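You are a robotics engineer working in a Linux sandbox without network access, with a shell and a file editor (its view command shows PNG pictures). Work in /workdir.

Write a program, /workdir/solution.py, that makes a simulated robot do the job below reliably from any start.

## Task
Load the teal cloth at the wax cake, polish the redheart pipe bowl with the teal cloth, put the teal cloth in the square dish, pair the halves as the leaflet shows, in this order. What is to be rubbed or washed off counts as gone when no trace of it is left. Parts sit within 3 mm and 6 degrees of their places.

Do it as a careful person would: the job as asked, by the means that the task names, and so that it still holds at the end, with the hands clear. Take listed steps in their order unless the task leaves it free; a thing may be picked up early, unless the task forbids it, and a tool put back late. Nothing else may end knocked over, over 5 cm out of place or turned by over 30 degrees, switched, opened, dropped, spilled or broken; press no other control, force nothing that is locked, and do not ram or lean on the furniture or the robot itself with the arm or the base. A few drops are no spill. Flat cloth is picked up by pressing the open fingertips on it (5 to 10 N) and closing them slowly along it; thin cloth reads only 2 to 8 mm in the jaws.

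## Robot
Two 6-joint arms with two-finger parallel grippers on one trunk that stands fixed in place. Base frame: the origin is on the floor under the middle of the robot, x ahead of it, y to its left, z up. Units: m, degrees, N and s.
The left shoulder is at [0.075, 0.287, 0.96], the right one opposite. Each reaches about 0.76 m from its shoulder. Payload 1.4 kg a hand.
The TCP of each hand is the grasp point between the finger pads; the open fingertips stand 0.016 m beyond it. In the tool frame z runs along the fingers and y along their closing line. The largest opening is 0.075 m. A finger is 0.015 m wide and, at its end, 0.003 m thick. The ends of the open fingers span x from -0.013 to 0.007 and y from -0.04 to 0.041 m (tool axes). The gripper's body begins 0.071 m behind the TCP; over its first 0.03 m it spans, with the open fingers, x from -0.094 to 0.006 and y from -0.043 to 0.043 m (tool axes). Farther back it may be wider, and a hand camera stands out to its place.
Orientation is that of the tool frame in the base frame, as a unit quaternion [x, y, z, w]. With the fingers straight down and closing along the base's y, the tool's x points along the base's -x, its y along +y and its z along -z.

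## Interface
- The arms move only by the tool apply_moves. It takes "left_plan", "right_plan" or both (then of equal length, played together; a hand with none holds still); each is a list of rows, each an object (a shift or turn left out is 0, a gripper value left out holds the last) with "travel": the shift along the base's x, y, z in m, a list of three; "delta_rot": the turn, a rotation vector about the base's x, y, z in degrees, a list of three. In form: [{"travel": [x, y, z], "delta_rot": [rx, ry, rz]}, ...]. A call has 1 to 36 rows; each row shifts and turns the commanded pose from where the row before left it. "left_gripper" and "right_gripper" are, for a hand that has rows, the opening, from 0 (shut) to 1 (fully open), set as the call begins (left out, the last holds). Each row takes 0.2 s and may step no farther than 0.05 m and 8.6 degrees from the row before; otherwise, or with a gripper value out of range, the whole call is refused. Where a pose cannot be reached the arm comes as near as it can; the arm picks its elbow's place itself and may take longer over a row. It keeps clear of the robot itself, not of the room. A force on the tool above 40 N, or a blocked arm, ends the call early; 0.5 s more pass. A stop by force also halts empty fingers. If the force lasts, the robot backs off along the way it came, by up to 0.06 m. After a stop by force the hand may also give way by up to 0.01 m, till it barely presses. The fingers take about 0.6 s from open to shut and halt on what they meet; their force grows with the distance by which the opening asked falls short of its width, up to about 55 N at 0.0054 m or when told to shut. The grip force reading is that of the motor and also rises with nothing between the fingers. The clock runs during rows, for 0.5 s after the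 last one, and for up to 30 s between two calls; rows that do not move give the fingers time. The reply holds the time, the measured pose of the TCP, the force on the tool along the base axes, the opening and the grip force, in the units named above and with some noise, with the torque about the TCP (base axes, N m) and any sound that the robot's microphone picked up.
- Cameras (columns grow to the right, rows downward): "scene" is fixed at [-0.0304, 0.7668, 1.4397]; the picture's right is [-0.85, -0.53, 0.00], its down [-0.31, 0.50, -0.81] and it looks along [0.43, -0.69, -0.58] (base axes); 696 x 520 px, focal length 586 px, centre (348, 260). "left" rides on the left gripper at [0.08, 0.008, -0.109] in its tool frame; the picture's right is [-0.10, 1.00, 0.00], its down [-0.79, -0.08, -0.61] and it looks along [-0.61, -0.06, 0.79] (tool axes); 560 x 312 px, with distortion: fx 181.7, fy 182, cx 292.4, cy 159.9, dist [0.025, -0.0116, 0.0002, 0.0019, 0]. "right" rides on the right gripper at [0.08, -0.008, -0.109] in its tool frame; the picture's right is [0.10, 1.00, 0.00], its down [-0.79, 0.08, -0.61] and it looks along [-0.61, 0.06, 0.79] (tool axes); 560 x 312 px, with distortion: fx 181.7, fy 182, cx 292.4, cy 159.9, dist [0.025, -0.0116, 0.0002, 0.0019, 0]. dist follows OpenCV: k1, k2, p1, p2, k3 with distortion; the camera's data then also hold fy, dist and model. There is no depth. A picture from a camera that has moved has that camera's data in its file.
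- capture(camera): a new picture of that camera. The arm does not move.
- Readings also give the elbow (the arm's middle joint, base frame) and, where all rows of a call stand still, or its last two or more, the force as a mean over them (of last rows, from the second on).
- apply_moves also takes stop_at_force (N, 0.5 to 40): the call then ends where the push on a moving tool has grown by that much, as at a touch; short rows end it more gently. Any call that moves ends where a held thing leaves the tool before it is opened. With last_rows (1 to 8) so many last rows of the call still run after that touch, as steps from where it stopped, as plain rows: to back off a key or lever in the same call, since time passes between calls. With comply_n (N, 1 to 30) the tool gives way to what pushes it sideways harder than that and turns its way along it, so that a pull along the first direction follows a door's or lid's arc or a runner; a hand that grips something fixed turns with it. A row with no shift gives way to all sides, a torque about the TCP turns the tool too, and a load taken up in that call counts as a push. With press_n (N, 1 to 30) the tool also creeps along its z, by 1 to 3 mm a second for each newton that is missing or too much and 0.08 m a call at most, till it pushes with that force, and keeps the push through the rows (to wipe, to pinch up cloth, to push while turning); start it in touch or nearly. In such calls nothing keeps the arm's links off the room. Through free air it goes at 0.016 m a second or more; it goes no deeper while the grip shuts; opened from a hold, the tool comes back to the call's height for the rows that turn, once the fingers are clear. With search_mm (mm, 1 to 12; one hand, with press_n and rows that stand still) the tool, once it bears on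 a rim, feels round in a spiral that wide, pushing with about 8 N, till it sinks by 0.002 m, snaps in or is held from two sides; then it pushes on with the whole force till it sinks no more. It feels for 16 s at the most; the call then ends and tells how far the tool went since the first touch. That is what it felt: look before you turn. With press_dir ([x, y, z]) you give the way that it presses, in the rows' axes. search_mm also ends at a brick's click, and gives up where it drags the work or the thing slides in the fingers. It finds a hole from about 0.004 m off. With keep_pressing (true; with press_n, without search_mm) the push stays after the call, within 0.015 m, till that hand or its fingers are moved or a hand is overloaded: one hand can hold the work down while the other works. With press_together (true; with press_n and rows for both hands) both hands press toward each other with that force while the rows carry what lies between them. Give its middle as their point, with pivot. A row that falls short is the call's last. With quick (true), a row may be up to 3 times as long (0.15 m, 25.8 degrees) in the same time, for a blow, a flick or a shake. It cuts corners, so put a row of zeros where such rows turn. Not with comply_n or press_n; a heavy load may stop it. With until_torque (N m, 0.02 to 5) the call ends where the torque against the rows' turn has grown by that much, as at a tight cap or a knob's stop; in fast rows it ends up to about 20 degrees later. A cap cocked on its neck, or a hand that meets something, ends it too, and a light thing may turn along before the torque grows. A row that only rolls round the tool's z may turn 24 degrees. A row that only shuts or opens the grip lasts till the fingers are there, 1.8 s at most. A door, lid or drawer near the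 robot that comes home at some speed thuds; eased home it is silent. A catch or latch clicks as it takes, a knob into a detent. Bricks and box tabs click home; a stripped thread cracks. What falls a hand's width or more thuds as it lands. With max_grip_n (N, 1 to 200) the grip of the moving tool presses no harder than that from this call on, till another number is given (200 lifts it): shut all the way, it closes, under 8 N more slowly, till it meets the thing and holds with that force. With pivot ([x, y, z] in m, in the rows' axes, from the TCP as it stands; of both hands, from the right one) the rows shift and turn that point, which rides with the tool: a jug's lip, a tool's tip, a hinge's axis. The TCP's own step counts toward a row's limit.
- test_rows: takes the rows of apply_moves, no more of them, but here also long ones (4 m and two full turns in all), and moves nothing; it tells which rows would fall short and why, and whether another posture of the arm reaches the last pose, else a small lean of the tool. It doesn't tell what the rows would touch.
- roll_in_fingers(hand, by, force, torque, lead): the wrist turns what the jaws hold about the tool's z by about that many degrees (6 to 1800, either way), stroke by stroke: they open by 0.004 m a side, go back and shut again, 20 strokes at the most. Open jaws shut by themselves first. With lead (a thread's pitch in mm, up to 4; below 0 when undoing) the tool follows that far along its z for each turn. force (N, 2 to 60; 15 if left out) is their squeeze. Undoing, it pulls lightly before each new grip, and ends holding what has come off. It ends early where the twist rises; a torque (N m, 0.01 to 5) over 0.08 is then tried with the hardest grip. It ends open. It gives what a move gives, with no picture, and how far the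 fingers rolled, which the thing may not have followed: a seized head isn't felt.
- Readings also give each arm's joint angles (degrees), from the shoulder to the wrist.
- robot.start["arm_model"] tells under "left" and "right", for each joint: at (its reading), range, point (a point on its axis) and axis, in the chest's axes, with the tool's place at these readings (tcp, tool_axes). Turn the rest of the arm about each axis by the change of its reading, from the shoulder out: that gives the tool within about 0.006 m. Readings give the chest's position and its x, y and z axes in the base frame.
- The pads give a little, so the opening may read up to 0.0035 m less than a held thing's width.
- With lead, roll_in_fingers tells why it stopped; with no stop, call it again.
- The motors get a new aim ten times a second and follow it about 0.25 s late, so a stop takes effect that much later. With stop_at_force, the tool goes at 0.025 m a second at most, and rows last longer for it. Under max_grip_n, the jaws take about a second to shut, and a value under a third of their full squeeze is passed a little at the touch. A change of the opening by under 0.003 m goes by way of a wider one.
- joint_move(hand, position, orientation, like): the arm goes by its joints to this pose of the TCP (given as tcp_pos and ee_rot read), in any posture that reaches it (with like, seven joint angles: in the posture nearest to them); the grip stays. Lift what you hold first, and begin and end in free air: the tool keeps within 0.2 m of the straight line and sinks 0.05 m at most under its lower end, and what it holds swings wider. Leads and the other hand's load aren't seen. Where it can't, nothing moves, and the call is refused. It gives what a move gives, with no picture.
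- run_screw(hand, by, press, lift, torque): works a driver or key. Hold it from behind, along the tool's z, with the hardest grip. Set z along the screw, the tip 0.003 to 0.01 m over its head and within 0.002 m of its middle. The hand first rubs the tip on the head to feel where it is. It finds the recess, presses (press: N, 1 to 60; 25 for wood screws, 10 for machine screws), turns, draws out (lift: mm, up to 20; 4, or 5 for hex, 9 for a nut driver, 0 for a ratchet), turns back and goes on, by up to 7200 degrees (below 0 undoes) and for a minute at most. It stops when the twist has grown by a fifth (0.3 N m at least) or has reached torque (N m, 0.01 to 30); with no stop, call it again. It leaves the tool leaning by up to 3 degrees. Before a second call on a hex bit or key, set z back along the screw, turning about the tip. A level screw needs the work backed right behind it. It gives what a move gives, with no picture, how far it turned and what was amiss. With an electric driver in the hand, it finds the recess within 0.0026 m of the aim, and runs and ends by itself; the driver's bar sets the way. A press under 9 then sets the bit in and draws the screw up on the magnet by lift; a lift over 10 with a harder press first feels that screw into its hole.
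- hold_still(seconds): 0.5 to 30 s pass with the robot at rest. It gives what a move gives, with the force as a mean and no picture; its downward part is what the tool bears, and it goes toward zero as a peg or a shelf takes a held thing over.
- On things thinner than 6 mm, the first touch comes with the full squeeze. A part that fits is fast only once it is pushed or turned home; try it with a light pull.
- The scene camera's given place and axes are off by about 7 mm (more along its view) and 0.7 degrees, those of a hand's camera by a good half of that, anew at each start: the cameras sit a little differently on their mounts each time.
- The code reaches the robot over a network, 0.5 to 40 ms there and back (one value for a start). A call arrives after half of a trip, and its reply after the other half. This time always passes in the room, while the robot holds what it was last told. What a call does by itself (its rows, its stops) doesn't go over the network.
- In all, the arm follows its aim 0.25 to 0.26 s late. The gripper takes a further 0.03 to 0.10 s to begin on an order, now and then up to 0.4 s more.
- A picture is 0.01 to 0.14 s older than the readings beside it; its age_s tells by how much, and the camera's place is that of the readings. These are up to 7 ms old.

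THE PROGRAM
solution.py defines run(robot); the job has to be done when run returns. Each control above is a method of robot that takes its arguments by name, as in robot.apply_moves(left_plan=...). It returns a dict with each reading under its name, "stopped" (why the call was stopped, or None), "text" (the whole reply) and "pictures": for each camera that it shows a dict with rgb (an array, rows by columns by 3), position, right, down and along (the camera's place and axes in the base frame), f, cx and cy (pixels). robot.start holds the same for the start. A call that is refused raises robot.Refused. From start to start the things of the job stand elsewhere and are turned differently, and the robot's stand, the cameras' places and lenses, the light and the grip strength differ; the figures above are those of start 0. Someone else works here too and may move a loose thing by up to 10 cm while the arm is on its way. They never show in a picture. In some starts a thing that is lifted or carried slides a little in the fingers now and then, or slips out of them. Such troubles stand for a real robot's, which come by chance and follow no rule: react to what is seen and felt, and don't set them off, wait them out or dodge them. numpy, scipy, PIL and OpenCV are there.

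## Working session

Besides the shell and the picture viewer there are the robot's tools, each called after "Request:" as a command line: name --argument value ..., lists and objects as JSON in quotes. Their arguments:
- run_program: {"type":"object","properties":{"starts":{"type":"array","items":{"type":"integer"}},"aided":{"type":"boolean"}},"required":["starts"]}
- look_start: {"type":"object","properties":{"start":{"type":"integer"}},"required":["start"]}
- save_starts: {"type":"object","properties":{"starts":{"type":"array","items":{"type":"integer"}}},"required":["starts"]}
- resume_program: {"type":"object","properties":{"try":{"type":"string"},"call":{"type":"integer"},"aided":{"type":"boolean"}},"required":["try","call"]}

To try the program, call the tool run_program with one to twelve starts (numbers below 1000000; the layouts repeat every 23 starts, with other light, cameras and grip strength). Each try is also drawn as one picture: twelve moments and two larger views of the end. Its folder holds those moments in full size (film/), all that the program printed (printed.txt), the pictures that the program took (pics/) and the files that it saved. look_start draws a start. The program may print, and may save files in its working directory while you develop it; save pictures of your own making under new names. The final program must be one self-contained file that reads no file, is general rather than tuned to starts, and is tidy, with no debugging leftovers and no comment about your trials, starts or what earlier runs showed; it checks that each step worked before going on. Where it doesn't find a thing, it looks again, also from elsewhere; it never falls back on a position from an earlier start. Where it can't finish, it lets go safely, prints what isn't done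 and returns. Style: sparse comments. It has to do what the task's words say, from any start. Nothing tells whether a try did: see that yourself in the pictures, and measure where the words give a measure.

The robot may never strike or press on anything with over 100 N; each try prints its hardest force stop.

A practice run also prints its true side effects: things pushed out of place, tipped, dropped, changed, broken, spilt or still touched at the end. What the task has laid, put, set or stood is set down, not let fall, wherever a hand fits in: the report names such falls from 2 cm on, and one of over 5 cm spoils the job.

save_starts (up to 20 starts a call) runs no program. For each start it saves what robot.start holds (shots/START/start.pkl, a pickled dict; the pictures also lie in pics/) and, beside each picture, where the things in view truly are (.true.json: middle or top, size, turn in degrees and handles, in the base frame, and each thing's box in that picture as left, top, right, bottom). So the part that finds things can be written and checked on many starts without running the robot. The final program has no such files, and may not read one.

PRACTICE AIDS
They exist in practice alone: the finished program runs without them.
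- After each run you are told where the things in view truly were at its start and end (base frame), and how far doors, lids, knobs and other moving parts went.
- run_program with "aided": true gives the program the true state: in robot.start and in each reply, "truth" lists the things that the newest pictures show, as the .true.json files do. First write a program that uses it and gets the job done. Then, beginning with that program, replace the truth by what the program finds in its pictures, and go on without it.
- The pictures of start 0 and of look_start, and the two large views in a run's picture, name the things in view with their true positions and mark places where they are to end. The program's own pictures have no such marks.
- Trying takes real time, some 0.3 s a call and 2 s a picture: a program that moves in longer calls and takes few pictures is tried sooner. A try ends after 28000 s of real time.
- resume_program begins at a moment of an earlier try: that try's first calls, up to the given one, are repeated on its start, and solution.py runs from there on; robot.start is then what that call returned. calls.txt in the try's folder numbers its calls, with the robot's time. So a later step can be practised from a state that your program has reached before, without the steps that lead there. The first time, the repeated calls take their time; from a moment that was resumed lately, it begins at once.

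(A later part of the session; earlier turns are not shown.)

```bash
cd /workdir && cat src/d_arms.py
```

```text
from c_view import *

# Degrees by which a joint's command leads its link on the way down and up, and half the play between motor and link.
LAG = np.array([[-0.68, -1.2, -1.35, -1.4, -1.05, -1.1], [0.63, 1., 1.1, 1.15, 1.05, 1.1]])
PLAY = np.array([0.21, 0.06, 0.05, 0.04, 0.12, 0.12])
STIFFNESS = np.radians([80., 80., 80., 10., 10., 10.])
OPEN = 0.075


class Trouble(Exception):
    """A step did not go as planned."""


class Calibration:
    """Kalman filter for where the hands truly are, in a frame that is pinned to the rack.

    Its state: the robot's x, y and heading, then for each arm six joint offsets and a twist that holds only locally.
    """
    LOCAL = spread(1.3, 0.35)

    def __init__(self):
        arm = block_diag(np.diag([1., 1.2, 1.5, 2.5, 2.5, 3.]) ** 2, self.LOCAL)
        self.x, self.P = np.zeros(27), block_diag(np.diag([0.012, 0.012, 0.7]) ** 2, arm, arm)
        self.last = {1: np.zeros(6), -1: np.zeros(6)}

    @staticmethod
    def block(side):
        return (slice(3, 9), slice(9, 15)) if side > 0 else (slice(15, 21), slice(21, 27))

    @staticmethod
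    def base(x):
        return pose(rz(x[..., 2]), x[..., :3] * (1, 1, 0))

    @staticmethod
    def sag(q):
        return np.sin(np.radians(q)) * (0, 0.5, 0, 0, 0, 0)

    def tool(self, side, q, x=None):
        x = self.x if x is None else x
        offsets, local = self.block(side)
        return nudged(self.base(x) @ fk(side, q + self.sag(q) + x[..., offsets]), x[..., local])

    def joints(self, side, T):
        offsets, local = self.block(side)
        q = ik(side, inv(self.base(self.x)) @ nudged(T, -self.x[local])) - self.x[offsets]
        return q - self.sag(q)

    def advance(self, side, q):
        local = self.block(side)[1]
        keep = np.ones(27)
        keep[local] = kept = 0.85 * np.exp(-norm(q - self.last[side]) / 40)
        self.x, self.P = self.x * keep, self.P * np.outer(keep, keep)
        self.P[local, local] += (1 - kept ** 2) * self.LOCAL
        self.last[side] = q

    def shake(self, side):
        """After a touch the links may lie anywhere in their play."""
        local = self.block(side)[1]
        self.P[local, local] += self.LOCAL

    def expect(self, side, q, mount):
        """The camera's pose, its covariance and how it depends on the state."""
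        T = self.tool(side, q) @ mount
        J = between(T, self.tool(side, q, self.x + 1e-4 * np.eye(27)) @ mount).T * 1e4
        return T, J @ self.P @ J.T + spread(0.02, 0.005), J

    def learn(self, side, q, mount, T, cov):
        _, S, J = self.expect(side, q, mount)
        K = self.P @ J.T @ inv(S)
        for _ in range(3):
            self.x = self.x + K @ between(self.tool(side, q) @ mount, T)
        self.P = self.P - K @ (S - cov) @ K.T


class Arm:
    """Rows shift the commanded pose, so that is tracked here, along with the friction and play of the joints."""

    def __init__(self, robot, name, calibration, arms):
        self.robot, self.name, self.side, self.calibration, self.arms = robot, name, SIDE[name], calibration, arms
        self.q = None
        self.read(robot.start)
        self.command, self.learnt = fk(self.side, self.q), np.zeros((2, 6))
        self.mount = inv(self.command) @ View(robot.start['pictures'][name]).T
        self.held, self.steadying = None, False

    def read(self, reply):
        self.gap = reply[self.name + '_finger_gap']
        self.force = np.array(reply[self.name + '_contact_force'])
        j, s = reply[self.name + '_joint angles'], self.side
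        q = np.array([-s * j[0], j[1], j[3], j[4], s * (j[5] - 90), s * j[6]])
        # The pose is read more finely than the joints are.
        T = pose(Rotation.from_quat(reply[self.name + '_ee_rot']).as_matrix(), reply[self.name + '_tcp_pos'])
        weight = np.array([5e3, 5e3, 5e3, 14, 14, 14])
        J = np.vstack([between(fk(s, q), fk(s, q + 0.01 * np.eye(6))).T * 100 * weight[:, None], np.eye(6) * 25])
        motor = q + np.linalg.lstsq(J, np.r_[between(fk(s, q), T) * weight, np.zeros(6)], rcond=None)[0]
        self.q = motor if self.q is None else np.clip(self.q, motor - PLAY, motor + PLAY)

    @property
    def T(self):
        return self.calibration.tool(self.side, self.q)

    def joints(self, T):
        return self.calibration.joints(self.side, T)

    def lag(self, q):
        """The shoulder's friction grows with its load."""
        return LAG + self.learnt + np.outer((-1.3, 1.2), np.eye(6)[1]) * np.sin(np.radians(q[1]))

    def last_turn(self, commands):
        """Where each link last turns round on its way through these commands."""
        link, turned, way = self.q, self.q, np.zeros(6)
        for command in commands:
            step = np.clip(link, *(command - self.lag(link)[::-1])) - link
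            turned = np.where(step * way < 0, link, turned)
            link, way = link + step, np.where(step != 0, step, way)
        return turned

    def call(self, control, **arguments):
        try:
            reply = getattr(self.robot, control)(**arguments)
        except self.robot.Refused as refusal:
            raise Trouble(f'a move of the {self.name} arm was refused: {refusal}')
        for arm in self.arms:
            arm.read(reply)
            if reply['stopped']:
                arm.command = fk(arm.side, arm.q)
        if reply['stopped']:
            raise Trouble(f'the {self.name} arm was stopped: {reply["stopped"]}')
        return reply

    def send(self, joints=(), rest=0, opening=None, **options):
        """Commands these joint angles, one a row."""
        joints = np.clip(np.reshape(joints, (-1, 6)), Q_LOW - 4, Q_HIGH + 4)
        poses, rows = [self.command] + list(fk(self.side, joints)), []
        for A, B in zip(poses, poses[1:]):
            step = between(A, B)
            n = int(max(1, np.ceil(norm(step[:3]) / 0.049), np.ceil(norm(step[3:]) / 8.5)))
            rows += [{'travel': (step[:3] / n).tolist(), 'delta_rot': (step[3:] / n).tolist()}] * n
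        rows += [{}] * rest
        if opening is not None:
            options[self.name + '_gripper'] = float(np.clip(opening / OPEN, 0, 1))
        turned = self.last_turn(joints)
        for i in range(0, len(rows), 36):
            self.q = turned
            reply = self.call('apply_moves', **{self.name + '_plan': rows[i:i + 36]}, **options)
            if 'out of reach' in reply['text'] or 'short' in reply['text']:
                self.jump(self.q)
                raise Trouble(f'the {self.name} arm fell short of its path')
        self.command = poses[-1]

    def jump(self, q):
        """A move by joints, which sets the commanded pose outright."""
        T = fk(self.side, q)
        self.call('joint_move', hand=self.name, position=T[:3, 3].tolist(), orientation=Rotation.from_matrix(T[:3, :3]).as_quat().tolist())
        self.command = T

    def follow(self, path, touching=False, **options):
        """Leads each joint by its friction, so that the links follow the path."""
        path = np.reshape(path, (-1, 6))
        if not np.isfinite(path).all():
            raise Trouble(f'the {self.name} arm cannot reach that far')
        q, turned, command = self.q, self.q, ik(self.side, self.command)
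        way, commands = np.zeros(6, int), []
        for goal in path:
            moves = np.abs(goal - q) > 0.05
            turned = np.where(moves & (np.sign(goal - q) != way), q, turned)
            way = np.where(moves, np.sign(goal - q), way).astype(int)
            lag = self.lag(goal)[(way > 0) * 1, range(6)]
            if not commands and len(path) > 1:
                commands.append(np.where(moves, q + lag - 0.25 * way, command))
            command, q = np.where(moves, goal + lag, command), np.where(moves, goal, q)
            commands.append(command)
        self.send(commands, **options)
        if touching:
            self.calibration.shake(self.side)
        for j in np.flatnonzero((np.abs(q - turned) > 0.8) & (not touching)):
            self.learnt[int(way[j] > 0), j] += 0.2 * np.clip(q[j] - self.q[j], -1, 1)
        self.learnt = np.clip(self.learnt, -0.9, 0.9)

    def line(self, goal, step, start=None):
        """Joint angles along a straight line, easing off at the end."""
        start = self.T if start is None else start
        way = between(start, goal)
        n = int(max(1, np.ceil(norm(way[:3]) / step), np.ceil(norm(way[3:]) / 7)))
        s = np.arange(1, n + 1) / n
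        if norm(way[:3]) > 0.006 * n:
            s = np.r_[s[:-1], 1 - 0.4 / n, 1 - 0.12 / n, 1]
        return self.joints(blend(start, goal, s))

    def go(self, goal, step=0.03, **options):
        self.follow(self.line(self.within_reach(goal), step), rest=1, **options)

    def lowest(self, T):
        """Height over the table of the lowest point of the hand and its load."""
        balls = hand_balls(self.gap, self.side)
        low = (apply(T, balls[:, :3])[..., 2] - balls[:, 3]).min(-1)
        if self.held:
            low = np.minimum(low, apply(T @ self.held.T, self.held.shape.points)[..., 2].min(-1))
        return low - TABLE

    def within_reach(self, T, point=TIP):
        """The pose, or the nearest one that leans the hand farther out about the point."""
        outward = rz(np.degrees(np.arctan2(T[1, 3] - 0.3 * self.side, T[0, 3] - 0.06)))[:, 1]
        axis = T[:3, 1] * np.sign(T[:3, 1] @ outward) if abs(T[:3, 1] @ outward) > 0.5 else outward
        leaned = nudged(T @ shift(*point), np.outer(np.arange(0, 20, 0.5), np.r_[0, 0, 0, -axis])) @ shift(*-np.asarray(point))
        return leaned[(joint_room(self.joints(leaned)) >= 0).argmax()]

    def rise(self, height, step=0.02):
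        if self.lowest(self.T) < height - 0.008:
            self.go(self.within_reach(shift(z=height - self.lowest(self.T)) @ self.T), step)

    def travel(self, goal, height=0.06, **options):
        """Up, across by the joints with the hand kept above the things, and down to the goal."""
        self.rise(height)
        above = self.within_reach(shift(z=max(0, height - self.lowest(goal))) @ goal)
        way = self.joints(above) - self.q
        if not np.isfinite(way).all():
            raise Trouble(f'the {self.name} arm cannot reach that far')
        n = int(np.ceil(np.abs(way * (1.3, 1, 0.8, 0.7, 0.7, 0.6)).max() / (4.5 if self.held else 7)))
        s = np.r_[0.4 / n, np.arange(1, n) / n, 1 - 0.45 / n, 1 - 0.12 / n, 1]
        path = self.q + s[:, None] * way
        T = self.calibration.tool(self.side, path)
        lift = np.clip(height - self.lowest(T), 0, 0.4 * np.minimum(s, 1 - s))
        raised = self.joints(pose(p=np.outer(lift, UP)) @ T)
        path = np.where((joint_room(raised) > -2)[:, None], raised, path)
        if above[2, 3] > goal[2, 3] + 0.002:
            path = np.vstack([path, self.line(goal, 0.012, above)])
        self.follow(path, **options)

    def relax(self, **options):
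        """Takes the push off the joints without moving them."""
        self.send(self.q + self.lag(self.q).mean(0), **options)

    def grip(self, opening, force=200):
        self.send(rest=6 if opening == 0 else 3, opening=opening, max_grip_n=force)

    def lean(self, q, force, point):
        """The joint angles to aim at so that a point of the tool pushes with a force."""
        P = apply(fk(self.side, q + 0.01 * np.eye(7, 6, -1)), [point])[:, 0]
        return q + (P[1:] - P[0]) @ force / np.radians(0.01) / STIFFNESS

    def miss(self, goal, point, q=None):
        here = self.calibration.tool(self.side, self.q if q is None else q)
        return between(here @ shift(*point), goal @ shift(*point))

    def correction(self, goal, point, within, free):
        """Joint angles that bring a point of the tool nearest to where the goal has it."""
        q = self.q.copy()
        for _ in range(2):
            miss = self.miss(goal, point, q)
            J = ((miss - self.miss(goal, point, q + 0.01 * np.eye(6))) * 100 / within).T[:, free]
            q[free] += np.linalg.solve(J.T @ J + 0.03 * np.eye(len(free)), J.T @ (miss / within))
        return q

    def settle(self, goal, point, mm, deg, tries=4):
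        """Small steps onto the goal, which tells how many it took. Joints that move in big jerks are the last resort."""
        goal, within = self.within_reach(goal, point), np.sqrt(np.diag(spread(mm, deg)))
        for step in range(tries):
            if np.abs(self.miss(goal, point) / within).max() < 1:
                return step
            for free in ([4, 5], [1, 4, 5], [0, 4, 5], [0, 1, 4, 5], [0, 1, 3, 4, 5], [0, 1, 2, 3, 4, 5]):
                q = self.correction(goal, point, within, free)
                if np.abs(self.miss(goal, point, q) / within).max() < 0.8:
                    break
            self.follow(q, rest=1)
        return tries
```

```bash
cd /workdir && cat src/e_world.py
```

```text
from d_arms import *

FLAT = spread((1, 1, 0.02), (0.02, 0.02, 0.8))
PARTS = [f'{wood} {kind}' for kind in ('bowl', 'stem') for wood in WOODS]


def describe(name):
    words = name.split()
    return SHAPES[words[-1]], WOODS.get(words[0], 'wood')


def likeness(view, body, blockers=()):
    """Shares of the body's outline that are in view, that have its colour, and of its surroundings that do not."""
    if view.depth(body.middle) < 0.04:
        return 0., 0., 0.
    pieces, others = body.pieces(), [b for b in blockers if b is not body]
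    uv = view.project(np.vstack(pieces))
    if any(b.shape is SHAPES['rack'] and off_rack(b, body) == 0 for b in others):
        pieces = [np.maximum(P, (-9, -9, TABLE + RACK_TOP)) for P in pieces]
    nearer = [p for b in others if b.shape is not SHAPES['rack'] and b.middle[2] > body.middle[2] - 0.012
              and view.depth(b.middle) < view.depth(body.middle) for p in b.pieces()]
    alike = [p for b in others if b.material == body.material for p in b.pieces()]
    shown = ~view.hidden & ~view.cover(nearer, 1)
    whole = cv2.erode(view.cover(pieces[:1]).astype(np.uint8), np.ones((2, 2))) > 0
    inside, around = whole & shown, view.cover(pieces, 4) & ~view.cover(pieces + alike, 1) & shown
    if inside.sum() < 12:
        return 0., 0., 0.
    image = view.maps[body.material]
    return (inside.sum() / whole.sum() * view.shows(uv, -1, False).mean(), image[inside].mean(),
            1 - image[around].sum() / (around.sum() + 10))


def off_rack(rack, body):
    return norm(np.maximum(np.abs(apply(inv(rack.T), body.middle)[:2] + (0.005, 0)) - (0.042, 0.165), 0))


def merit(view, body, blockers=()):
    """From 0 to 1, how surely the picture shows the body where it has been fitted."""
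    shown, fill, apart = likeness(view, body, blockers)
    return body.support * ramp(fill, 0.25, 0.8) * ramp(apart, 0.2, 0.85) * ramp(shown, 0.15, 0.6) * (body.seen > 12)


def vantage(view, body):
    """How fit a view is to judge a thing: near enough, and not too flat."""
    sight = view.T[:3, 3] - body.middle
    return ramp(norm(sight), 0.68, 0.3) * ramp(sight[2] / norm(sight), 0.1, 0.36) * (view.depth(body.middle) > 0.04)


def snugness(view, body, blockers):
    return body.support * ramp(likeness(view, body, blockers)[1], 0.25, 0.8)


def slide(view, body, image, reach):
    """Shifts a body over the table to where its outline covers most of its colour, and gives that score."""
    uv = view.project(apply(body.T, body.shape.points))
    low = np.floor(uv.min(0)).astype(int) - 3
    size = np.ceil(uv.max(0)).astype(int) + 4 - low
    if size.max() > 220:
        return -1.
    inside = np.zeros(size[::-1], np.uint8)
    cv2.fillConvexPoly(inside, cv2.convexHull(np.rint((uv - low) * 16).astype(np.int32)), 255, cv2.LINE_AA, 4)
    inside = cv2.erode(inside, np.ones((2, 2)), anchor=(0, 0)).astype(np.float32) / 255
    template = 1.5 * inside - 0.5 * cv2.dilate(inside, np.ones((5, 5)))
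    patch = cv2.warpAffine(image, np.float32([[1, 0, reach - low[0]], [0, 1, reach - low[1]]]), tuple((size + 2 * reach).tolist()))
    _, score, _, at = cv2.minMaxLoc(cv2.matchTemplate(patch, template, cv2.TM_CCORR))
    middle = body.middle
    body.T = shift(*(view.on_level(view.project(middle) + np.array(at) - reach, middle[2]) - middle)) @ body.T
    return score


def locate(view, name, seed, blockers, rest=np.eye(4)):
    """The best fit of a thing that lies on the table near a pixel, turned any way."""
    shape, material = describe(name)
    taken = view.hidden | view.cover([p for b in blockers for p in b.pieces()])
    image = np.where(taken, -0.05, view.maps[material] - 0.45).astype(np.float32)
    middle = apply(rest, shape.middle)
    at = view.on_level(seed, TABLE + middle[2])
    reach = int(np.clip(0.014 * view.f[0] / max(view.depth(at), 0.05), 4, 22))
    bodies = [Body(shape, on_table(*at[:2], yaw) @ shift(*-middle[:2]) @ rest, 36 * FLAT, material) for yaw in range(0, 360, 10)]
    scores = np.array([slide(view, b, image, reach) for b in bodies])
    peaks = np.flatnonzero((scores >= np.roll(scores, 1)) & (scores >= np.roll(scores, -1)) & (scores > 0.6 * scores.max()))
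    peaks = peaks[np.argsort(-scores[peaks])[:3]]
    best = None
    for k in sorted(set(peaks) | set((peaks[:2] + 18) % 36)):
        body = bodies[k]
        slide(view, body, image, 3)
        fit(view, [body], None, blockers, (3, 2, 1.6))
        body.merit = merit(view, body, blockers) * (ramp(likeness(view, body, blockers)[2], 0.6, 0.85) if name == 'wax' else 1)
        if best is None or body.merit > best.merit:
            best = body
    return best


def find_rack(view, sway):
    """The rack is a long strip of wood with a rail along its far side."""
    shape, first = SHAPES['rack'], view.T
    image = np.pad(cv2.GaussianBlur(np.where(view.hidden, 0.4, view.maps['wood']).astype(np.float32), (0, 0), 2), 1)
    weight = np.repeat([1., -1.], [len(shape.probes), len(shape.around)])
    grid = np.stack(np.meshgrid(np.arange(0.4, 0.78, 0.012), np.arange(-0.35, 0.42, 0.012), np.arange(-24, 25, 4)), -1).reshape(-1, 3)
    scores = []
    for some in np.array_split(grid, 20):
        uv = view.project(apply(on_table(*some.T), np.vstack([shape.probes, shape.around])))
        u, v = np.moveaxis(np.clip(np.rint(uv) + 1, 0, view.size + 1).astype(int), -1, 0)
        scores.append(image[v, u] @ weight)
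    fits = []
    for place in grid[np.argsort(-np.concatenate(scores))[:8]]:
        view.T, rack = first, Body(shape, on_table(*place), 900 * FLAT, 'wood')
        fit(view, [rack], sway, (), (6, 4, 3, 2, 1.6))
        rack.merit = rack.support * ramp(rack.seen, 60, 200) * ramp(likeness(view, rack)[1], 0.2, 0.55)
        fits.append(rack)
    view.T = first
    return max(fits, key=lambda b: b.merit)


class World:
    """What is known about the things on the table, kept up to date from the hand cameras."""
    CELLS = np.stack(np.meshgrid(np.arange(0.15, 0.9, 0.01), np.arange(-0.6, 0.75, 0.01), TABLE), -1).reshape(-1, 3)

    def __init__(self, robot):
        self.robot, self.calibration, self.arms = robot, Calibration(), []
        self.arms += [Arm(robot, name, self.calibration, self.arms) for name in SIDE]
        self.left, self.right = self.arms
        self.rack = Body(SHAPES['rack'], on_table(0.6, 0.05), material='wood')
        self.things, self.last_seen = {}, {}
        self.bare, self.covered = np.zeros((2, len(self.CELLS)))

    def other(self, arm):
        return self.right if arm is self.left else self.left

    def bodies(self):
        return [self.rack] + list(self.things.values())

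    def picture(self, arm):
        return View(self.robot.capture(camera=arm.name)['pictures'][arm.name])

    def find_mount(self, arm):
        """Finds the camera's place on the hand from the outline of the open fingers."""
        view = self.picture(arm)
        edges = hand_outline(arm.gap, arm.side)
        on = np.vstack([edges[:, 0] + s * (edges[:, 1] - edges[:, 0]) for s in (0.1, 0.3, 0.5, 0.7, 0.9)])
        out = np.tile(edges[:, 2], (5, 1)) * 0.0015
        dark = ramp(np.log(view.rgb.max(2) + 6), 4.7, 4.1)
        hand = Body(Shape([], [[a, b, (1, 0, 0), (1, 0, 0)] for a, b, _ in edges]), np.eye(4))
        for seed in range(4):
            view.T = arm.mount
            home_in(view, [(dark, np.vstack([on - out, on + out]), np.repeat([1., -1.], len(on)))], spread(4.5, 0.2), seed)
            fit(view, [hand], spread(5, 0.25), (), (4, 3, 2, 2), [arm.mount])
            if hand.support > 0.8:
                arm.mount = view.T
                return True
        return False

    def hide_arm(self, view, arm):
        links = np.array(chain(arm.side, arm.q)[1])
        balls = [(*(a + s * (b - a)), 0.05) for a, b in zip(links, links[1:]) for s in np.linspace(0, 1, 7)]
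        hand = hand_balls(arm.gap, arm.side)
        balls = np.vstack([balls, np.column_stack([apply(arm.T, hand[:, :3]), hand[:, 3] + 0.006])])
        corners = np.vstack([ring(1.1, 8), ring(1.1, 8)[:, [0, 2, 1]], ring(1.1, 8)[:, [2, 0, 1]]])
        view.hidden |= view.cover([b[:3] + b[3] * corners for b in balls if view.depth(b[:3]) > b[3] + 0.02])

    def overview(self, picture):
        """The rack as the scene camera shows it past the arms."""
        view = View(picture)
        for arm in self.arms:
            self.hide_arm(view, arm)
        view.read_colours()
        return find_rack(view, spread(7, 0.6))

    def look(self, arm, focus=()):
        """Takes a picture, and corrects the hand's pose and the things by it. Those in focus may have moved."""
        view = self.picture(arm)
        self.calibration.advance(arm.side, arm.q)
        expected, sway, _ = self.calibration.expect(arm.side, arm.q, arm.mount)
        view.T = expected
        view.hidden = view.cover([apply(arm.T, piece) for piece in hand_pieces(arm.gap)], 2)
        self.hide_arm(view, self.other(arm))
        view.read_colours()
        view.hidden |= cv2.dilate((view.maps['teal'] > 0.6).astype(np.uint8), np.ones((3, 3))) > 0
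        if arm.held and arm.held.shape.solids:
            self.check_held(view, arm)
        view.fresh = set()
        doubt = np.sqrt(np.trace(sway[:3, :3])) / 0.2 * view.f[0] + np.radians(np.sqrt(np.trace(sway[3:, 3:]))) * view.f[0]
        best = (0., expected, {}, None)
        for attempt in range(8 if doubt > 14 else 3):
            view.T = expected
            if doubt > 7 or attempt:
                self.align(view, sway * 1.5 + spread(2, 0.5), attempt)
            best = max(best, self.fit_all(view, expected, sway, focus), key=lambda fitted: fitted[0] + 0.03 * (fitted is best))
            if best[0] > 0.78 or attempt and best[0] > 0.7:
                break
        view.score, view.T, fits, cov = best
        if view.score > (0.65 if doubt > 10 else 0.4):
            self.calibration.learn(arm.side, arm.q, arm.mount, view.T, cov)
        else:
            view.T, fits = expected, {}
        view.rack = fits.pop('rack', None) is not None
        view.sure = doubt < 14 or view.rack
        if view.sure:
            self.review(view, fits, focus)
        snap(self, view, arm)  # dev
        return view

    def in_view(self, view, body):
        P = apply(body.T, body.shape.probes)
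        return (view.shows(view.project(P)) & (view.depth(P) > 0.04)).mean()

    def align(self, view, cov, seed):
        shape = self.rack.shape
        probes = [(view.maps['wood'], apply(self.rack.T, np.vstack([shape.probes, shape.around])),
                   np.repeat([1., -1.], [len(shape.probes), len(shape.around)]))]
        probes += [(view.maps[b.material], apply(b.T, b.shape.probes), np.full(len(b.shape.probes), 0.5))
                   for b in self.things.values() if b.shape.solids and self.in_view(view, b) > 0.5]
        home_in(view, probes, cov, seed)

    def fit_all(self, view, expected, sway, focus):
        """Fits the camera and the things in view, and again without those that disagree."""
        start, known = view.T, dict(self.things, rack=self.rack)
        weights = {n: len(edge_points(view, b, known.values())[0]) for n, b in known.items()
                   if b.shape.solids and self.in_view(view, b) > (0.1 if n == 'rack' else 0.25)}
        weights = {n: w * (1 if n == 'rack' else known[n].trust) for n, w in weights.items() if w > (60 if n == 'rack' else 20)}
        names = list(weights)
        for _ in range(3):
            view.T = start
            fits = {n: self.rack.moved() if n == 'rack' else self.things[n].moved(cov=self.looseness(n, n in focus)) for n in names}
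            blockers = [b for n, b in [('rack', self.rack), *self.things.items()] if n not in fits] + list(fits.values())
            cov = fit(view, list(fits.values()), sway, blockers, (4, 2.5, 1.8), [expected])
            for n, b in fits.items():
                b.merit = b.support * (b.seen > 60) if n == 'rack' else merit(view, b, blockers)
            agree = [n for n, b in fits.items() if b.merit > (0.6 if n == 'rack' else 0.45)]
            if agree == names:
                break
            names = agree
        surprise = between(expected, view.T) @ inv(sway) @ between(expected, view.T)
        score = sum(weights[n] * fits[n].support for n in names) / (sum(weights.values()) + 1e-6) * ramp(surprise, 150, 50)
        return score, view.T, {n: fits[n] for n in names}, cov

    def looseness(self, name, doubted):
        body = self.things[name]
        if body.middle[2] > TABLE + 0.021:
            return spread(1.5, 2) if doubted else spread(0.3, 0.5)
        return body.cov + FLAT * (16 if doubted else 1.5)

    def review(self, view, fits, focus):
        """Keeps what fitted, and searches the picture for things that are unknown or have gone from their place."""
        for name, body in list(self.things.items()):
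            if name in fits:
                fits[name].trust = max(body.trust, fits[name].merit * vantage(view, body))
                self.things[name] = fits[name]
                view.fresh.add(name)
            elif body.shape.solids and vantage(view, body) > 0.5:
                shown, fill, _ = likeness(view, body, self.bodies())
                if shown > 0.6:
                    body.trust *= 0.3 if fill < 0.4 else 0.8
        held = [a.held.name for a in self.arms if a.held]
        doubted = {n for n in focus if n not in fits or fits[n].merit < 0.75}
        doubted |= {n for n in ['wax'] + PARTS if n not in self.things or self.things[n].trust < 0.65}
        for material in WOODS.values():
            kinds = [n for n in ['wax'] + PARTS if describe(n)[1] == material and n not in held]
            if doubted & set(kinds):
                self.search(view, material, kinds, doubted)
        if 'cloth' not in held:
            self.find_cloth(view)
        if 'dish' in doubted or 'dish' not in self.things or self.things['dish'].trust < 0.65:
            self.find_dish(view)
        self.note_bare(view)
        self.last_seen.update({name: self.things[name].middle for name in view.fresh & set(self.things)})

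    def blobs(self, view, material, sure):
        """Patches of a material on the table that no known thing explains, each with its size against a bowl's."""
        free = ~view.hidden & ~view.cover([p for b in sure for p in b.pieces()], 2)
        mask = cv2.morphologyEx(((view.maps[material] > 0.5) & free).astype(np.uint8), cv2.MORPH_OPEN, np.ones((3, 3)))
        count, labels, stats, centres = cv2.connectedComponentsWithStats(mask)
        for k in range(1, count):
            at = view.on_level(centres[k], TABLE + 0.012)
            usual = Body(SHAPES['bowl'], on_table(*at[:2], 45))
            if stats[k, 4] > 25 and 0.17 < at[0] < 0.88 and -0.58 < at[1] < 0.62 and vantage(view, usual) > 0.2:
                blob = (labels == k).astype(np.uint8)
                around = (cv2.dilate(blob, np.ones((11, 11))) > cv2.dilate(blob, np.ones((5, 5)))) & free
                if around.sum() > 10 and view.maps['table'][around].mean() > 0.4:
                    yield centres[k], stats[k, 4] / max(view.cover(usual.pieces()).sum(), 1)

    def search(self, view, material, kinds, doubted):
        sure = [self.rack] + [b for n, b in self.things.items() if n not in doubted and b.trust > 0.5]
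        for seed, size in self.blobs(view, material, sure):
            found = {n: locate(view, n, seed, sure) for n in kinds if (1.2 < size < 5 if n == 'wax' else 0.2 < size < 1.9)}
            found = {n: b for n, b in found.items() if b and b.merit > 0.5 and off_rack(self.rack, b) > 0.005}
            if not found:
                continue
            name = max(found, key=lambda n: found[n].merit + 0.05 * (n in doubted))
            body = found[name]
            body.trust = body.merit * vantage(view, body)
            rivals = {n: b for n, b in self.things.items() if n == name or b.shape.solids and norm((b.middle - body.middle)[:2]) < 0.024}
            if all(body.merit > b.merit + 0.03 if n in view.fresh else body.trust > b.trust for n, b in rivals.items()):
                for n in rivals:
                    del self.things[n]
                self.things[name] = body
                view.fresh = view.fresh - set(rivals) | {name}

    def from_above(self, view, image, height, step=0.002):
        """The picture laid flat on a level, and the place of each of its cells."""
        P = np.stack(np.meshgrid(np.arange(0.13, 0.72, step), np.arange(-0.56, 0.45, step), TABLE + height), -1)[:, :, 0]
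        uv = view.project(P)
        shown = view.shows(uv) & (view.depth(P) > 0.04) & (norm(P - view.T[:3, 3]) < 0.5)
        return view.sample(image, uv), shown, P

    def find_cloth(self, view):
        known = self.things.get('cloth')
        if known:
            uv = view.project(apply(known.T, known.shape.probes))
            bare = view.shows(uv) & (view.depth(known.middle) > 0.05) & (view.sample(view.maps['table'], uv) > 0.5)
            known.trust *= 0.3 if bare.mean() > 0.6 else 1
        teal, shown, P = self.from_above(view, view.maps['teal'], 0.004)
        count, labels, stats, _ = cv2.connectedComponentsWithStats((teal > 0.5).astype(np.uint8))
        if count > 1 and 300 < stats[1:, 4].max() < 4000:
            blob = labels == 1 + stats[1:, 4].argmax()
            (x, y), size, angle = cv2.minAreaRect(P[blob][:, :2].astype(np.float32))
            edge = ndimage.binary_dilation(blob, iterations=9) & ~ndimage.binary_dilation(blob, iterations=5)
            cloth = Body(SHAPES['cloth'], on_table(x, y, angle + 90 * (size[0] > size[1])), material='teal')
            cloth.patch, cloth.trust = P[blob], shown[edge].mean() * ramp(norm(cloth.middle - view.T[:3, 3]), 0.7, 0.35)
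            if known is None or cloth.trust > min(0.8, known.trust):
                self.things['cloth'] = cloth
                view.fresh.add('cloth')

    def find_dish(self, view):
        """The dish is a bright rim of known size: all four sides must stand out from the table."""
        known = self.things.get('dish')
        if known and self.in_view(view, known) > 0.3:
            dish = known.moved(cov=16 * FLAT)
            fit(view, [dish], None, (), (4, 3, 2))
            if dish.support > 0.7 and dish.seen > 30 and known.trust > 0.6:
                dish.trust, self.things['dish'] = known.trust, dish
                view.fresh.add('dish')
                return
            known.trust *= 0.4 if dish.support < 0.35 and dish.seen > 40 else 1
        light, shown, P = self.from_above(view, np.ascontiguousarray(view.tint[..., 2]), 0.016)
        plain, _, _ = self.from_above(view, ramp(norm(view.tint[..., :2]), 0.2, 0.12), 0.016)
        teal, _, _ = self.from_above(view, view.maps['teal'], 0.016)
        plain = cv2.blur(np.maximum(plain * shown, cv2.dilate(teal, np.ones((5, 5)))), (35, 35))
        step = [cv2.GaussianBlur(cv2.Sobel(light, cv2.CV_32F, 1 - k, k) / 8, (0, 0), 1.) * shown for k in (0, 1)]
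        best, place = 0., None
        for yaw in range(0, 180, 5):
            R, sides = rz(yaw)[:2, :2], []
            for out, half, span in (((1, 0), 31, 19), ((-1, 0), 31, 19), ((0, 1), 26, 24), ((0, -1), 26, 24)):
                n = R @ out
                kernel = np.zeros((81, 81), np.float32)
                ends = [tuple(np.rint(40 + n * half + s * span * np.array([-n[1], n[0]])).astype(int).tolist()) for s in (1, -1)]
                cv2.line(kernel, *ends, 1.)
                fall = np.clip(-(step[0] * np.float32(n[0]) + step[1] * np.float32(n[1])), -0.06, 0.06)
                sides.append(cv2.dilate(cv2.filter2D(fall, -1, kernel / kernel.sum()), np.ones((3, 3))))
            score = (np.min(sides, 0) + np.mean(sides, 0)) / 0.12 * ramp(plain, 0.6, 0.85)
            if score.max() > best:
                best, place = score.max(), on_table(*P.reshape(-1, 3)[score.argmax(), :2], yaw)
        if best > 0.35:
            dish = Body(SHAPES['dish'], place, 16 * FLAT)
            fit(view, [dish], None, (), (3, 2))
            dish.merit = dish.trust = dish.support * ramp(best, 0.2, 0.6)
            if dish.trust > 0.4 and (known is None or dish.trust > min(known.trust, 0.6)):
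                self.things['dish'] = dish
                view.fresh.add('dish')

    def note_bare(self, view):
        """Counts, for each patch of the table, the pictures that show it bare and those that show something unknown."""
        uv = view.project(self.CELLS)
        u, v = np.clip(np.rint(uv), 0, view.size - 1).astype(int).T
        known = view.cover([p for b in self.bodies() for p in b.pieces()], 3)
        shown = view.shows(uv) & ~known[v, u] & (view.depth(self.CELLS) > 0.04) & (norm(self.CELLS - view.T[:3, 3]) < 0.55)
        table = view.maps['table'][v, u] > 0.3
        self.bare += shown & table
        self.covered += shown & ~table

    def check_held(self, view, arm):
        """Keeps the part's pose in the fingers unless the picture clearly shows that it has slid."""
        held, R = arm.held, block_diag(arm.T[:3, :3], arm.T[:3, :3])

        def refit(T, mm, deg, reaches):
            part = held.moved(T, R @ spread((mm, 0.3, mm), (0.5, deg, 0.5)) @ R.T)
            fit(view, [part], None, [self.rack], reaches)
            part.merit = snugness(view, part, [self.rack])
            return part

        part = refit(arm.T @ held.T, 0.15, 0.2, (2, 1.6))
        if part.merit < max(held.merit - 0.06, 0.6):
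            slid = [refit(shift(*d * view.T[:3, 1]) @ part.T, 1.5, 1, (3, 2, 1.6)) for d in (0, -0.003, 0.003, -0.006, 0.006, -0.01, 0.01)]
            other = max(slid, key=lambda b: b.merit - 8 * norm(b.middle - part.middle))
            if other.merit > part.merit + 0.08 and norm(other.middle - part.middle) > 0.0012:
                part = max(other, refit(other.T, 2.5, 5, (3, 2, 1.6)), key=lambda b: b.merit)
                trace('slid', between(held.T, inv(arm.T) @ part.T), held.merit, part.merit)  # dev
                held.T = inv(arm.T) @ part.T
        held.merit = part.merit
        view.hidden |= view.cover(part.pieces(), 2)
```

```bash
cd /workdir && cat src/f_plan.py src/hooks.py solution.py
```

```text
from e_world import *

PAD = np.array([(0.007, 0, -0.05), (0.007, 0, 0.016), (-0.008, 0, 0.016), (-0.013, 0, 0.01), (-0.03, 0, -0.012)])
PICK_GAP, RACK_GAP, DIP = 0.052, 0.038, 6
LEAFLET = (shift(0.07) @ pose(ry(18)) @ shift(0.02, 0, 0.14), np.array([0.02, 0.2, 0.14]))
PLATFORM = (shift(0, 0, 0.84), np.array([0.19, 0.5, 0.1]))


Grasp = namedtuple('Grasp', 'T gap width cost')
Leg = namedtuple('Leg', 'arm grasp place last cost')


def grasp(kind, azimuth, tilt, back=0., up=0., aside=0., gap=PICK_GAP, on_studs=False):
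    """The tool's pose on a part: low on its sides and as near its middle as the studs allow, or on its ends or studs."""
    R = aim(azimuth, tilt)
    edge = np.vstack([np.linspace(a, b, 25) for a, b in zip(PAD, PAD[1:])]) @ R.T
    z = (0.0035 if kind == 'stem' else 0.009) + up - edge[:, 2].min()
    cost = 250 * back + 250 * up + 0.05 * max(-tilt, 0) + 150 * (PICK_GAP - gap)
    if azimuth % 180:
        return Grasp(pose(R, (0, -(R @ (0, 0, 0.009))[1] - back * R[1, 2], z)), gap + LENGTH - WIDTH - 0.004, LENGTH, cost + 2)
    if on_studs:
        return Grasp(pose(R, STUD[kind] - R @ (0.002, 0, 0.011) + (0, aside, 0.001)), gap + 0.008, WIDTH + 0.008, cost + 8)
    places = np.arange(-0.05, 0.02, 0.0005)
    free = norm(edge + np.outer(places, (1, 0, 0))[:, None] + (0, 0, z) - STUD[kind]).min(1) > STUD_RADIUS + 0.003
    x = min(places[free.argmin() - 1], -(R @ TIP)[0])
    return Grasp(pose(R, (x - back, aside, z)), gap, WIDTH, cost)


def plain_grasps(kind):
    return [grasp(kind, a, t) for a in (0, 180) for t in (-12, -4, 4, 12, 20, 27, 33, 38, 42, 45, 48, 50, 52)]


def awkward_grasps(kind):
    """For parts that lie far out or close beside something."""
    ways = [dict(back=b, up=u) for b in (0, 0.006, 0.012) for u in (0, 0.004, 0.009) if kind == 'bowl' or b < 0.01 and u < 0.005]
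    ways += [dict(on_studs=True)]
    openings = [{}, dict(gap=0.04)] + [dict(gap=0.038, aside=y) for y in (-0.0035, 0.0035)]
    return [grasp(kind, a, t, **way, **opening) for a in ((0, 180, 90, -90) if kind == 'bowl' else (0, 180))
            for t in (4, 20, 27, 33, 38, 42, 45, 48, 51, 54, 56, 58) for way in ways for opening in openings]


GRASPS = {kind: (plain_grasps(kind), awkward_grasps(kind)) for kind in STUD}


def box_distance(P, T, half):
    return norm(np.maximum(np.abs(apply(inv(T), P)) - half, 0))


class Planner:
    """Chooses hands and grasps, and places on the table where a part is put down to be taken anew."""

    def __init__(self, world, skip=()):
        self.world = world
        bodies = [world.rack] + [b for n, b in world.things.items() if n not in skip]
        self.boxes = [(b.T @ T, half) for b in bodies for T, half in b.shape.boxes] + [PLATFORM]
        self.foreign = cKDTree(np.vstack([world.CELLS[world.covered > world.bare, :2], [(9, 9)]]))

    def crowding(self, T, balls):
        """A cost that grows as the hand nears things; those only guessed at are never ruled out."""
        P, radius = apply(T, balls[..., :3]), balls[..., 3]
        height = P[..., 2] - radius - TABLE
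        sure = np.where(radius > 0.01, 2.5 * height, 1.)
        guessed = box_distance(P, self.world.rack.T @ LEAFLET[0], LEAFLET[1]) - radius
        low = (height < 0.065) | (P[..., 0] < 0.23)
        sure[low] = np.minimum(sure[low], np.min([box_distance(P[low], *b) for b in self.boxes], 0) - radius[low])
        low = height < 0.04
        beside = self.foreign.query(P[low][:, :2], distance_upper_bound=0.06)[0] - radius[low]
        guessed[low] = np.minimum(guessed[low], np.maximum(beside, height[low] - 0.028))
        sure, guessed = sure.min(-1), guessed.min(-1)
        return np.where(sure > -0.0015, 7 * ramp(sure, 0.014, 0) ** 2 + 12 * ramp(sure, 0.004, -0.0015)
                        + 16 * ramp(guessed, 0.01, -0.012) ** 2, np.inf)

    def cost(self, arm, T, gaps):
        """The cost of tool poses, each with its opening."""
        room = joint_room(arm.joints(T))
        cost, fine = np.full(room.shape, np.inf), room > 0
        if fine.any():
            gaps, index = np.unique(np.broadcast_to(gaps, room.shape)[fine], return_inverse=True)
            balls = np.array([hand_balls(gap, arm.side) for gap in gaps])[index]
            cost[fine] = 5 * ramp(room[fine], 22, 0) ** 2 + self.crowding(T[fine], balls)
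        return cost

    def costs(self, grasps, places, gap=None):
        """For each place of a part, the cost of each hand with each grasp."""
        T = np.reshape(places, (-1, 1, 4, 4)) @ np.array([g.T for g in grasps])
        return np.hstack([self.cost(arm, T, gap or [g.gap for g in grasps]) for arm in self.world.arms])

    def free_room(self, P):
        """How far points on the table lie from anything but bare table."""
        world = self.world
        unknown = cKDTree(world.CELLS[world.covered >= world.bare, :2])
        return np.min([box_distance(P, *b) for b in self.boxes] + [unknown.query(P[:, :2])[0] + 0.015], 0)

    def spots(self, count=14):
        P = self.world.CELLS
        P = P[(P[:, 0] > 0.265) & (P[:, 0] < 0.54) & (P[:, 1] > -0.36) & (P[:, 1] < 0.42)]
        room = self.free_room(P)
        worth, chosen = np.where(room > 0.04, np.minimum(room, 0.075) - 0.06 * np.abs(P[:, 1]), -1), []
        while len(chosen) < count and worth.max() > 0:
            chosen.append(worth.argmax())
            worth[norm(P - P[chosen[-1]]) < 0.055] = -1
        return P[chosen], 3 * ramp(room[chosen], 0.07, 0.04)

    def staging(self):
        P, cost = self.spots()
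        yaws = np.arange(0, 360, 15)
        return on_table(P[:, :1], P[:, 1:2], yaws).reshape(-1, 4, 4), np.repeat(cost, len(yaws))

    def route(self, kind, start, goals, goal_costs):
        """The first leg of the cheapest way to any goal, which goal_costs prices for given grasps."""
        grasps, awkward = GRASPS[kind]
        cost = self.costs(awkward, start).reshape(2, -1).min(0) + [g.cost for g in awkward]
        grasps = grasps + [awkward[k] for k in np.argsort(cost)[:14] if np.isfinite(cost[k])]
        leg = 10 + np.tile([g.cost for g in grasps], 2)
        first = leg + self.costs(grasps, start)[0]
        places, table = goals, goal_costs(grasps)
        ahead = table.min(0)
        if (first + ahead).min() > 20 + ahead.min():
            stages, extra = self.staging()
            middle, places = self.costs(grasps, stages), np.concatenate([goals, stages])
            for _ in range(3):
                table = np.vstack([table[:len(goals)], middle + (extra + (middle + leg + ahead).min(1))[:, None]])
                ahead = table.min(0)
        k = (first + ahead).argmin()
        best = table[:, k].argmin()
        return Leg(self.world.arms[k // len(grasps)], grasps[k % len(grasps)], places[best], best < len(goals), (first + ahead)[k])

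    def route_home(self, kind, start, home):
        """A stem may come down slightly nose-up where the arm is too short otherwise."""
        def prices(grasps):
            if kind == 'stem':
                costs = [self.costs(grasps, home @ pose(ry(-a), (0, 0, 0.0004 * a)), RACK_GAP) + 0.8 * a for a in (0, 3, 6, 9)]
            else:
                costs = [np.maximum(*[self.costs(grasps, home @ T, RACK_GAP) for T in (np.eye(4), pose(ry(DIP), (-0.004, 0, 0.006)))])]
            return np.where(np.tile([g.width == WIDTH for g in grasps], 2), np.min(costs, 0), np.inf)
        return self.route(kind, start, home[None], prices)
"""dev-only tracing; the build strips every line that ends in '# dev'"""
import numpy as np, pickle, os
S={'rec':None,'f':None,'n':0}
def fmt(a):
    if isinstance(a,np.ndarray):
        a=a.astype(float)
        if a.shape==(6,): a=a*[1e3,1e3,1e3,1,1,1]
        return '['+' '.join(f'{x:.1f}' for x in a.ravel())+']'
    return f'{a:.2f}' if isinstance(a,(float,np.floating)) else str(a)
def trace(*a):
    r=S['rec']
    if r is None: return
    if S['f'] is None: S['f']=open('trace.txt','w')
    S['f'].write(f"{len(r.log)-1} p{S['n']} t{r.t:.0f} "+' '.join(fmt(x) for x in a)+'\n'); S['f'].flush()
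def snap(w,v,arm):
    r=S['rec']
    if r is None: return
    S['n']+=1
    r.snaps.append(dict(call=len(r.log)-1,T=v.T,arm=arm.name,score=v.score,fresh=set(v.fresh),hidden=np.packbits(v.hidden),rack=w.rack.T,tool=arm.T,mount=arm.mount,
        things={n:(b.T,b.support,b.merit,b.trust) for n,b in w.things.items()},held=arm.held and hasattr(arm.held,'grasped') and (arm.held.name,arm.T@arm.held.T,arm.held.merit)))
def true(name):
    r=S['rec']; t=r and r.truth.get({'wax':'wax cake','dish':'square dish'}.get(name,name.replace(' ',' pipe ')))
    if not t: return ''
    c=np.array(r.first['teal cloth']['centre'])+(.130,.108,0)
    return f"TRUE {np.round((np.array(t['centre'])-c)*1e3-(0,0,-2),1).tolist()} {t.get('yaw')} {t.get('tilt','')}"
def which(robot):
    """dev: the layout number, from the true place of the wax"""
    import truth
    w=[t for t in robot.start['truth'] if t['name']=='wax cake' or 'bowl' in t['name'] and 'centre' in t]
    return min(range(23),key=lambda s:sum(np.abs(np.array(truth.load(s)[0].get(t['name'],t)['centre'])-t['centre']).sum() for t in w))
import sys; sys.path[:0]=['/workdir','/workdir/src']
import dev, hooks
from h_job import *
def run(robot):
    r=dev.Rec(robot); w=Job(r); s=hooks.which(robot)
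    try:
        w.begin()
        if s==0:
            for step in (w.bench_bowl,w.take_cloth,w.load_cloth,w.polish,w.put_cloth): w.persist(step,tries=1)
        else:
            for n in ('redheart bowl','boxwood bowl','holly bowl','redheart stem','boxwood stem','holly stem'):
                try: w.persist(w.pair,n,tries=2)
                except Trouble: w.recover()
        for a in w.arms: w.park(a)
    except Trouble as e: print(e)
    finally: r.save()
```

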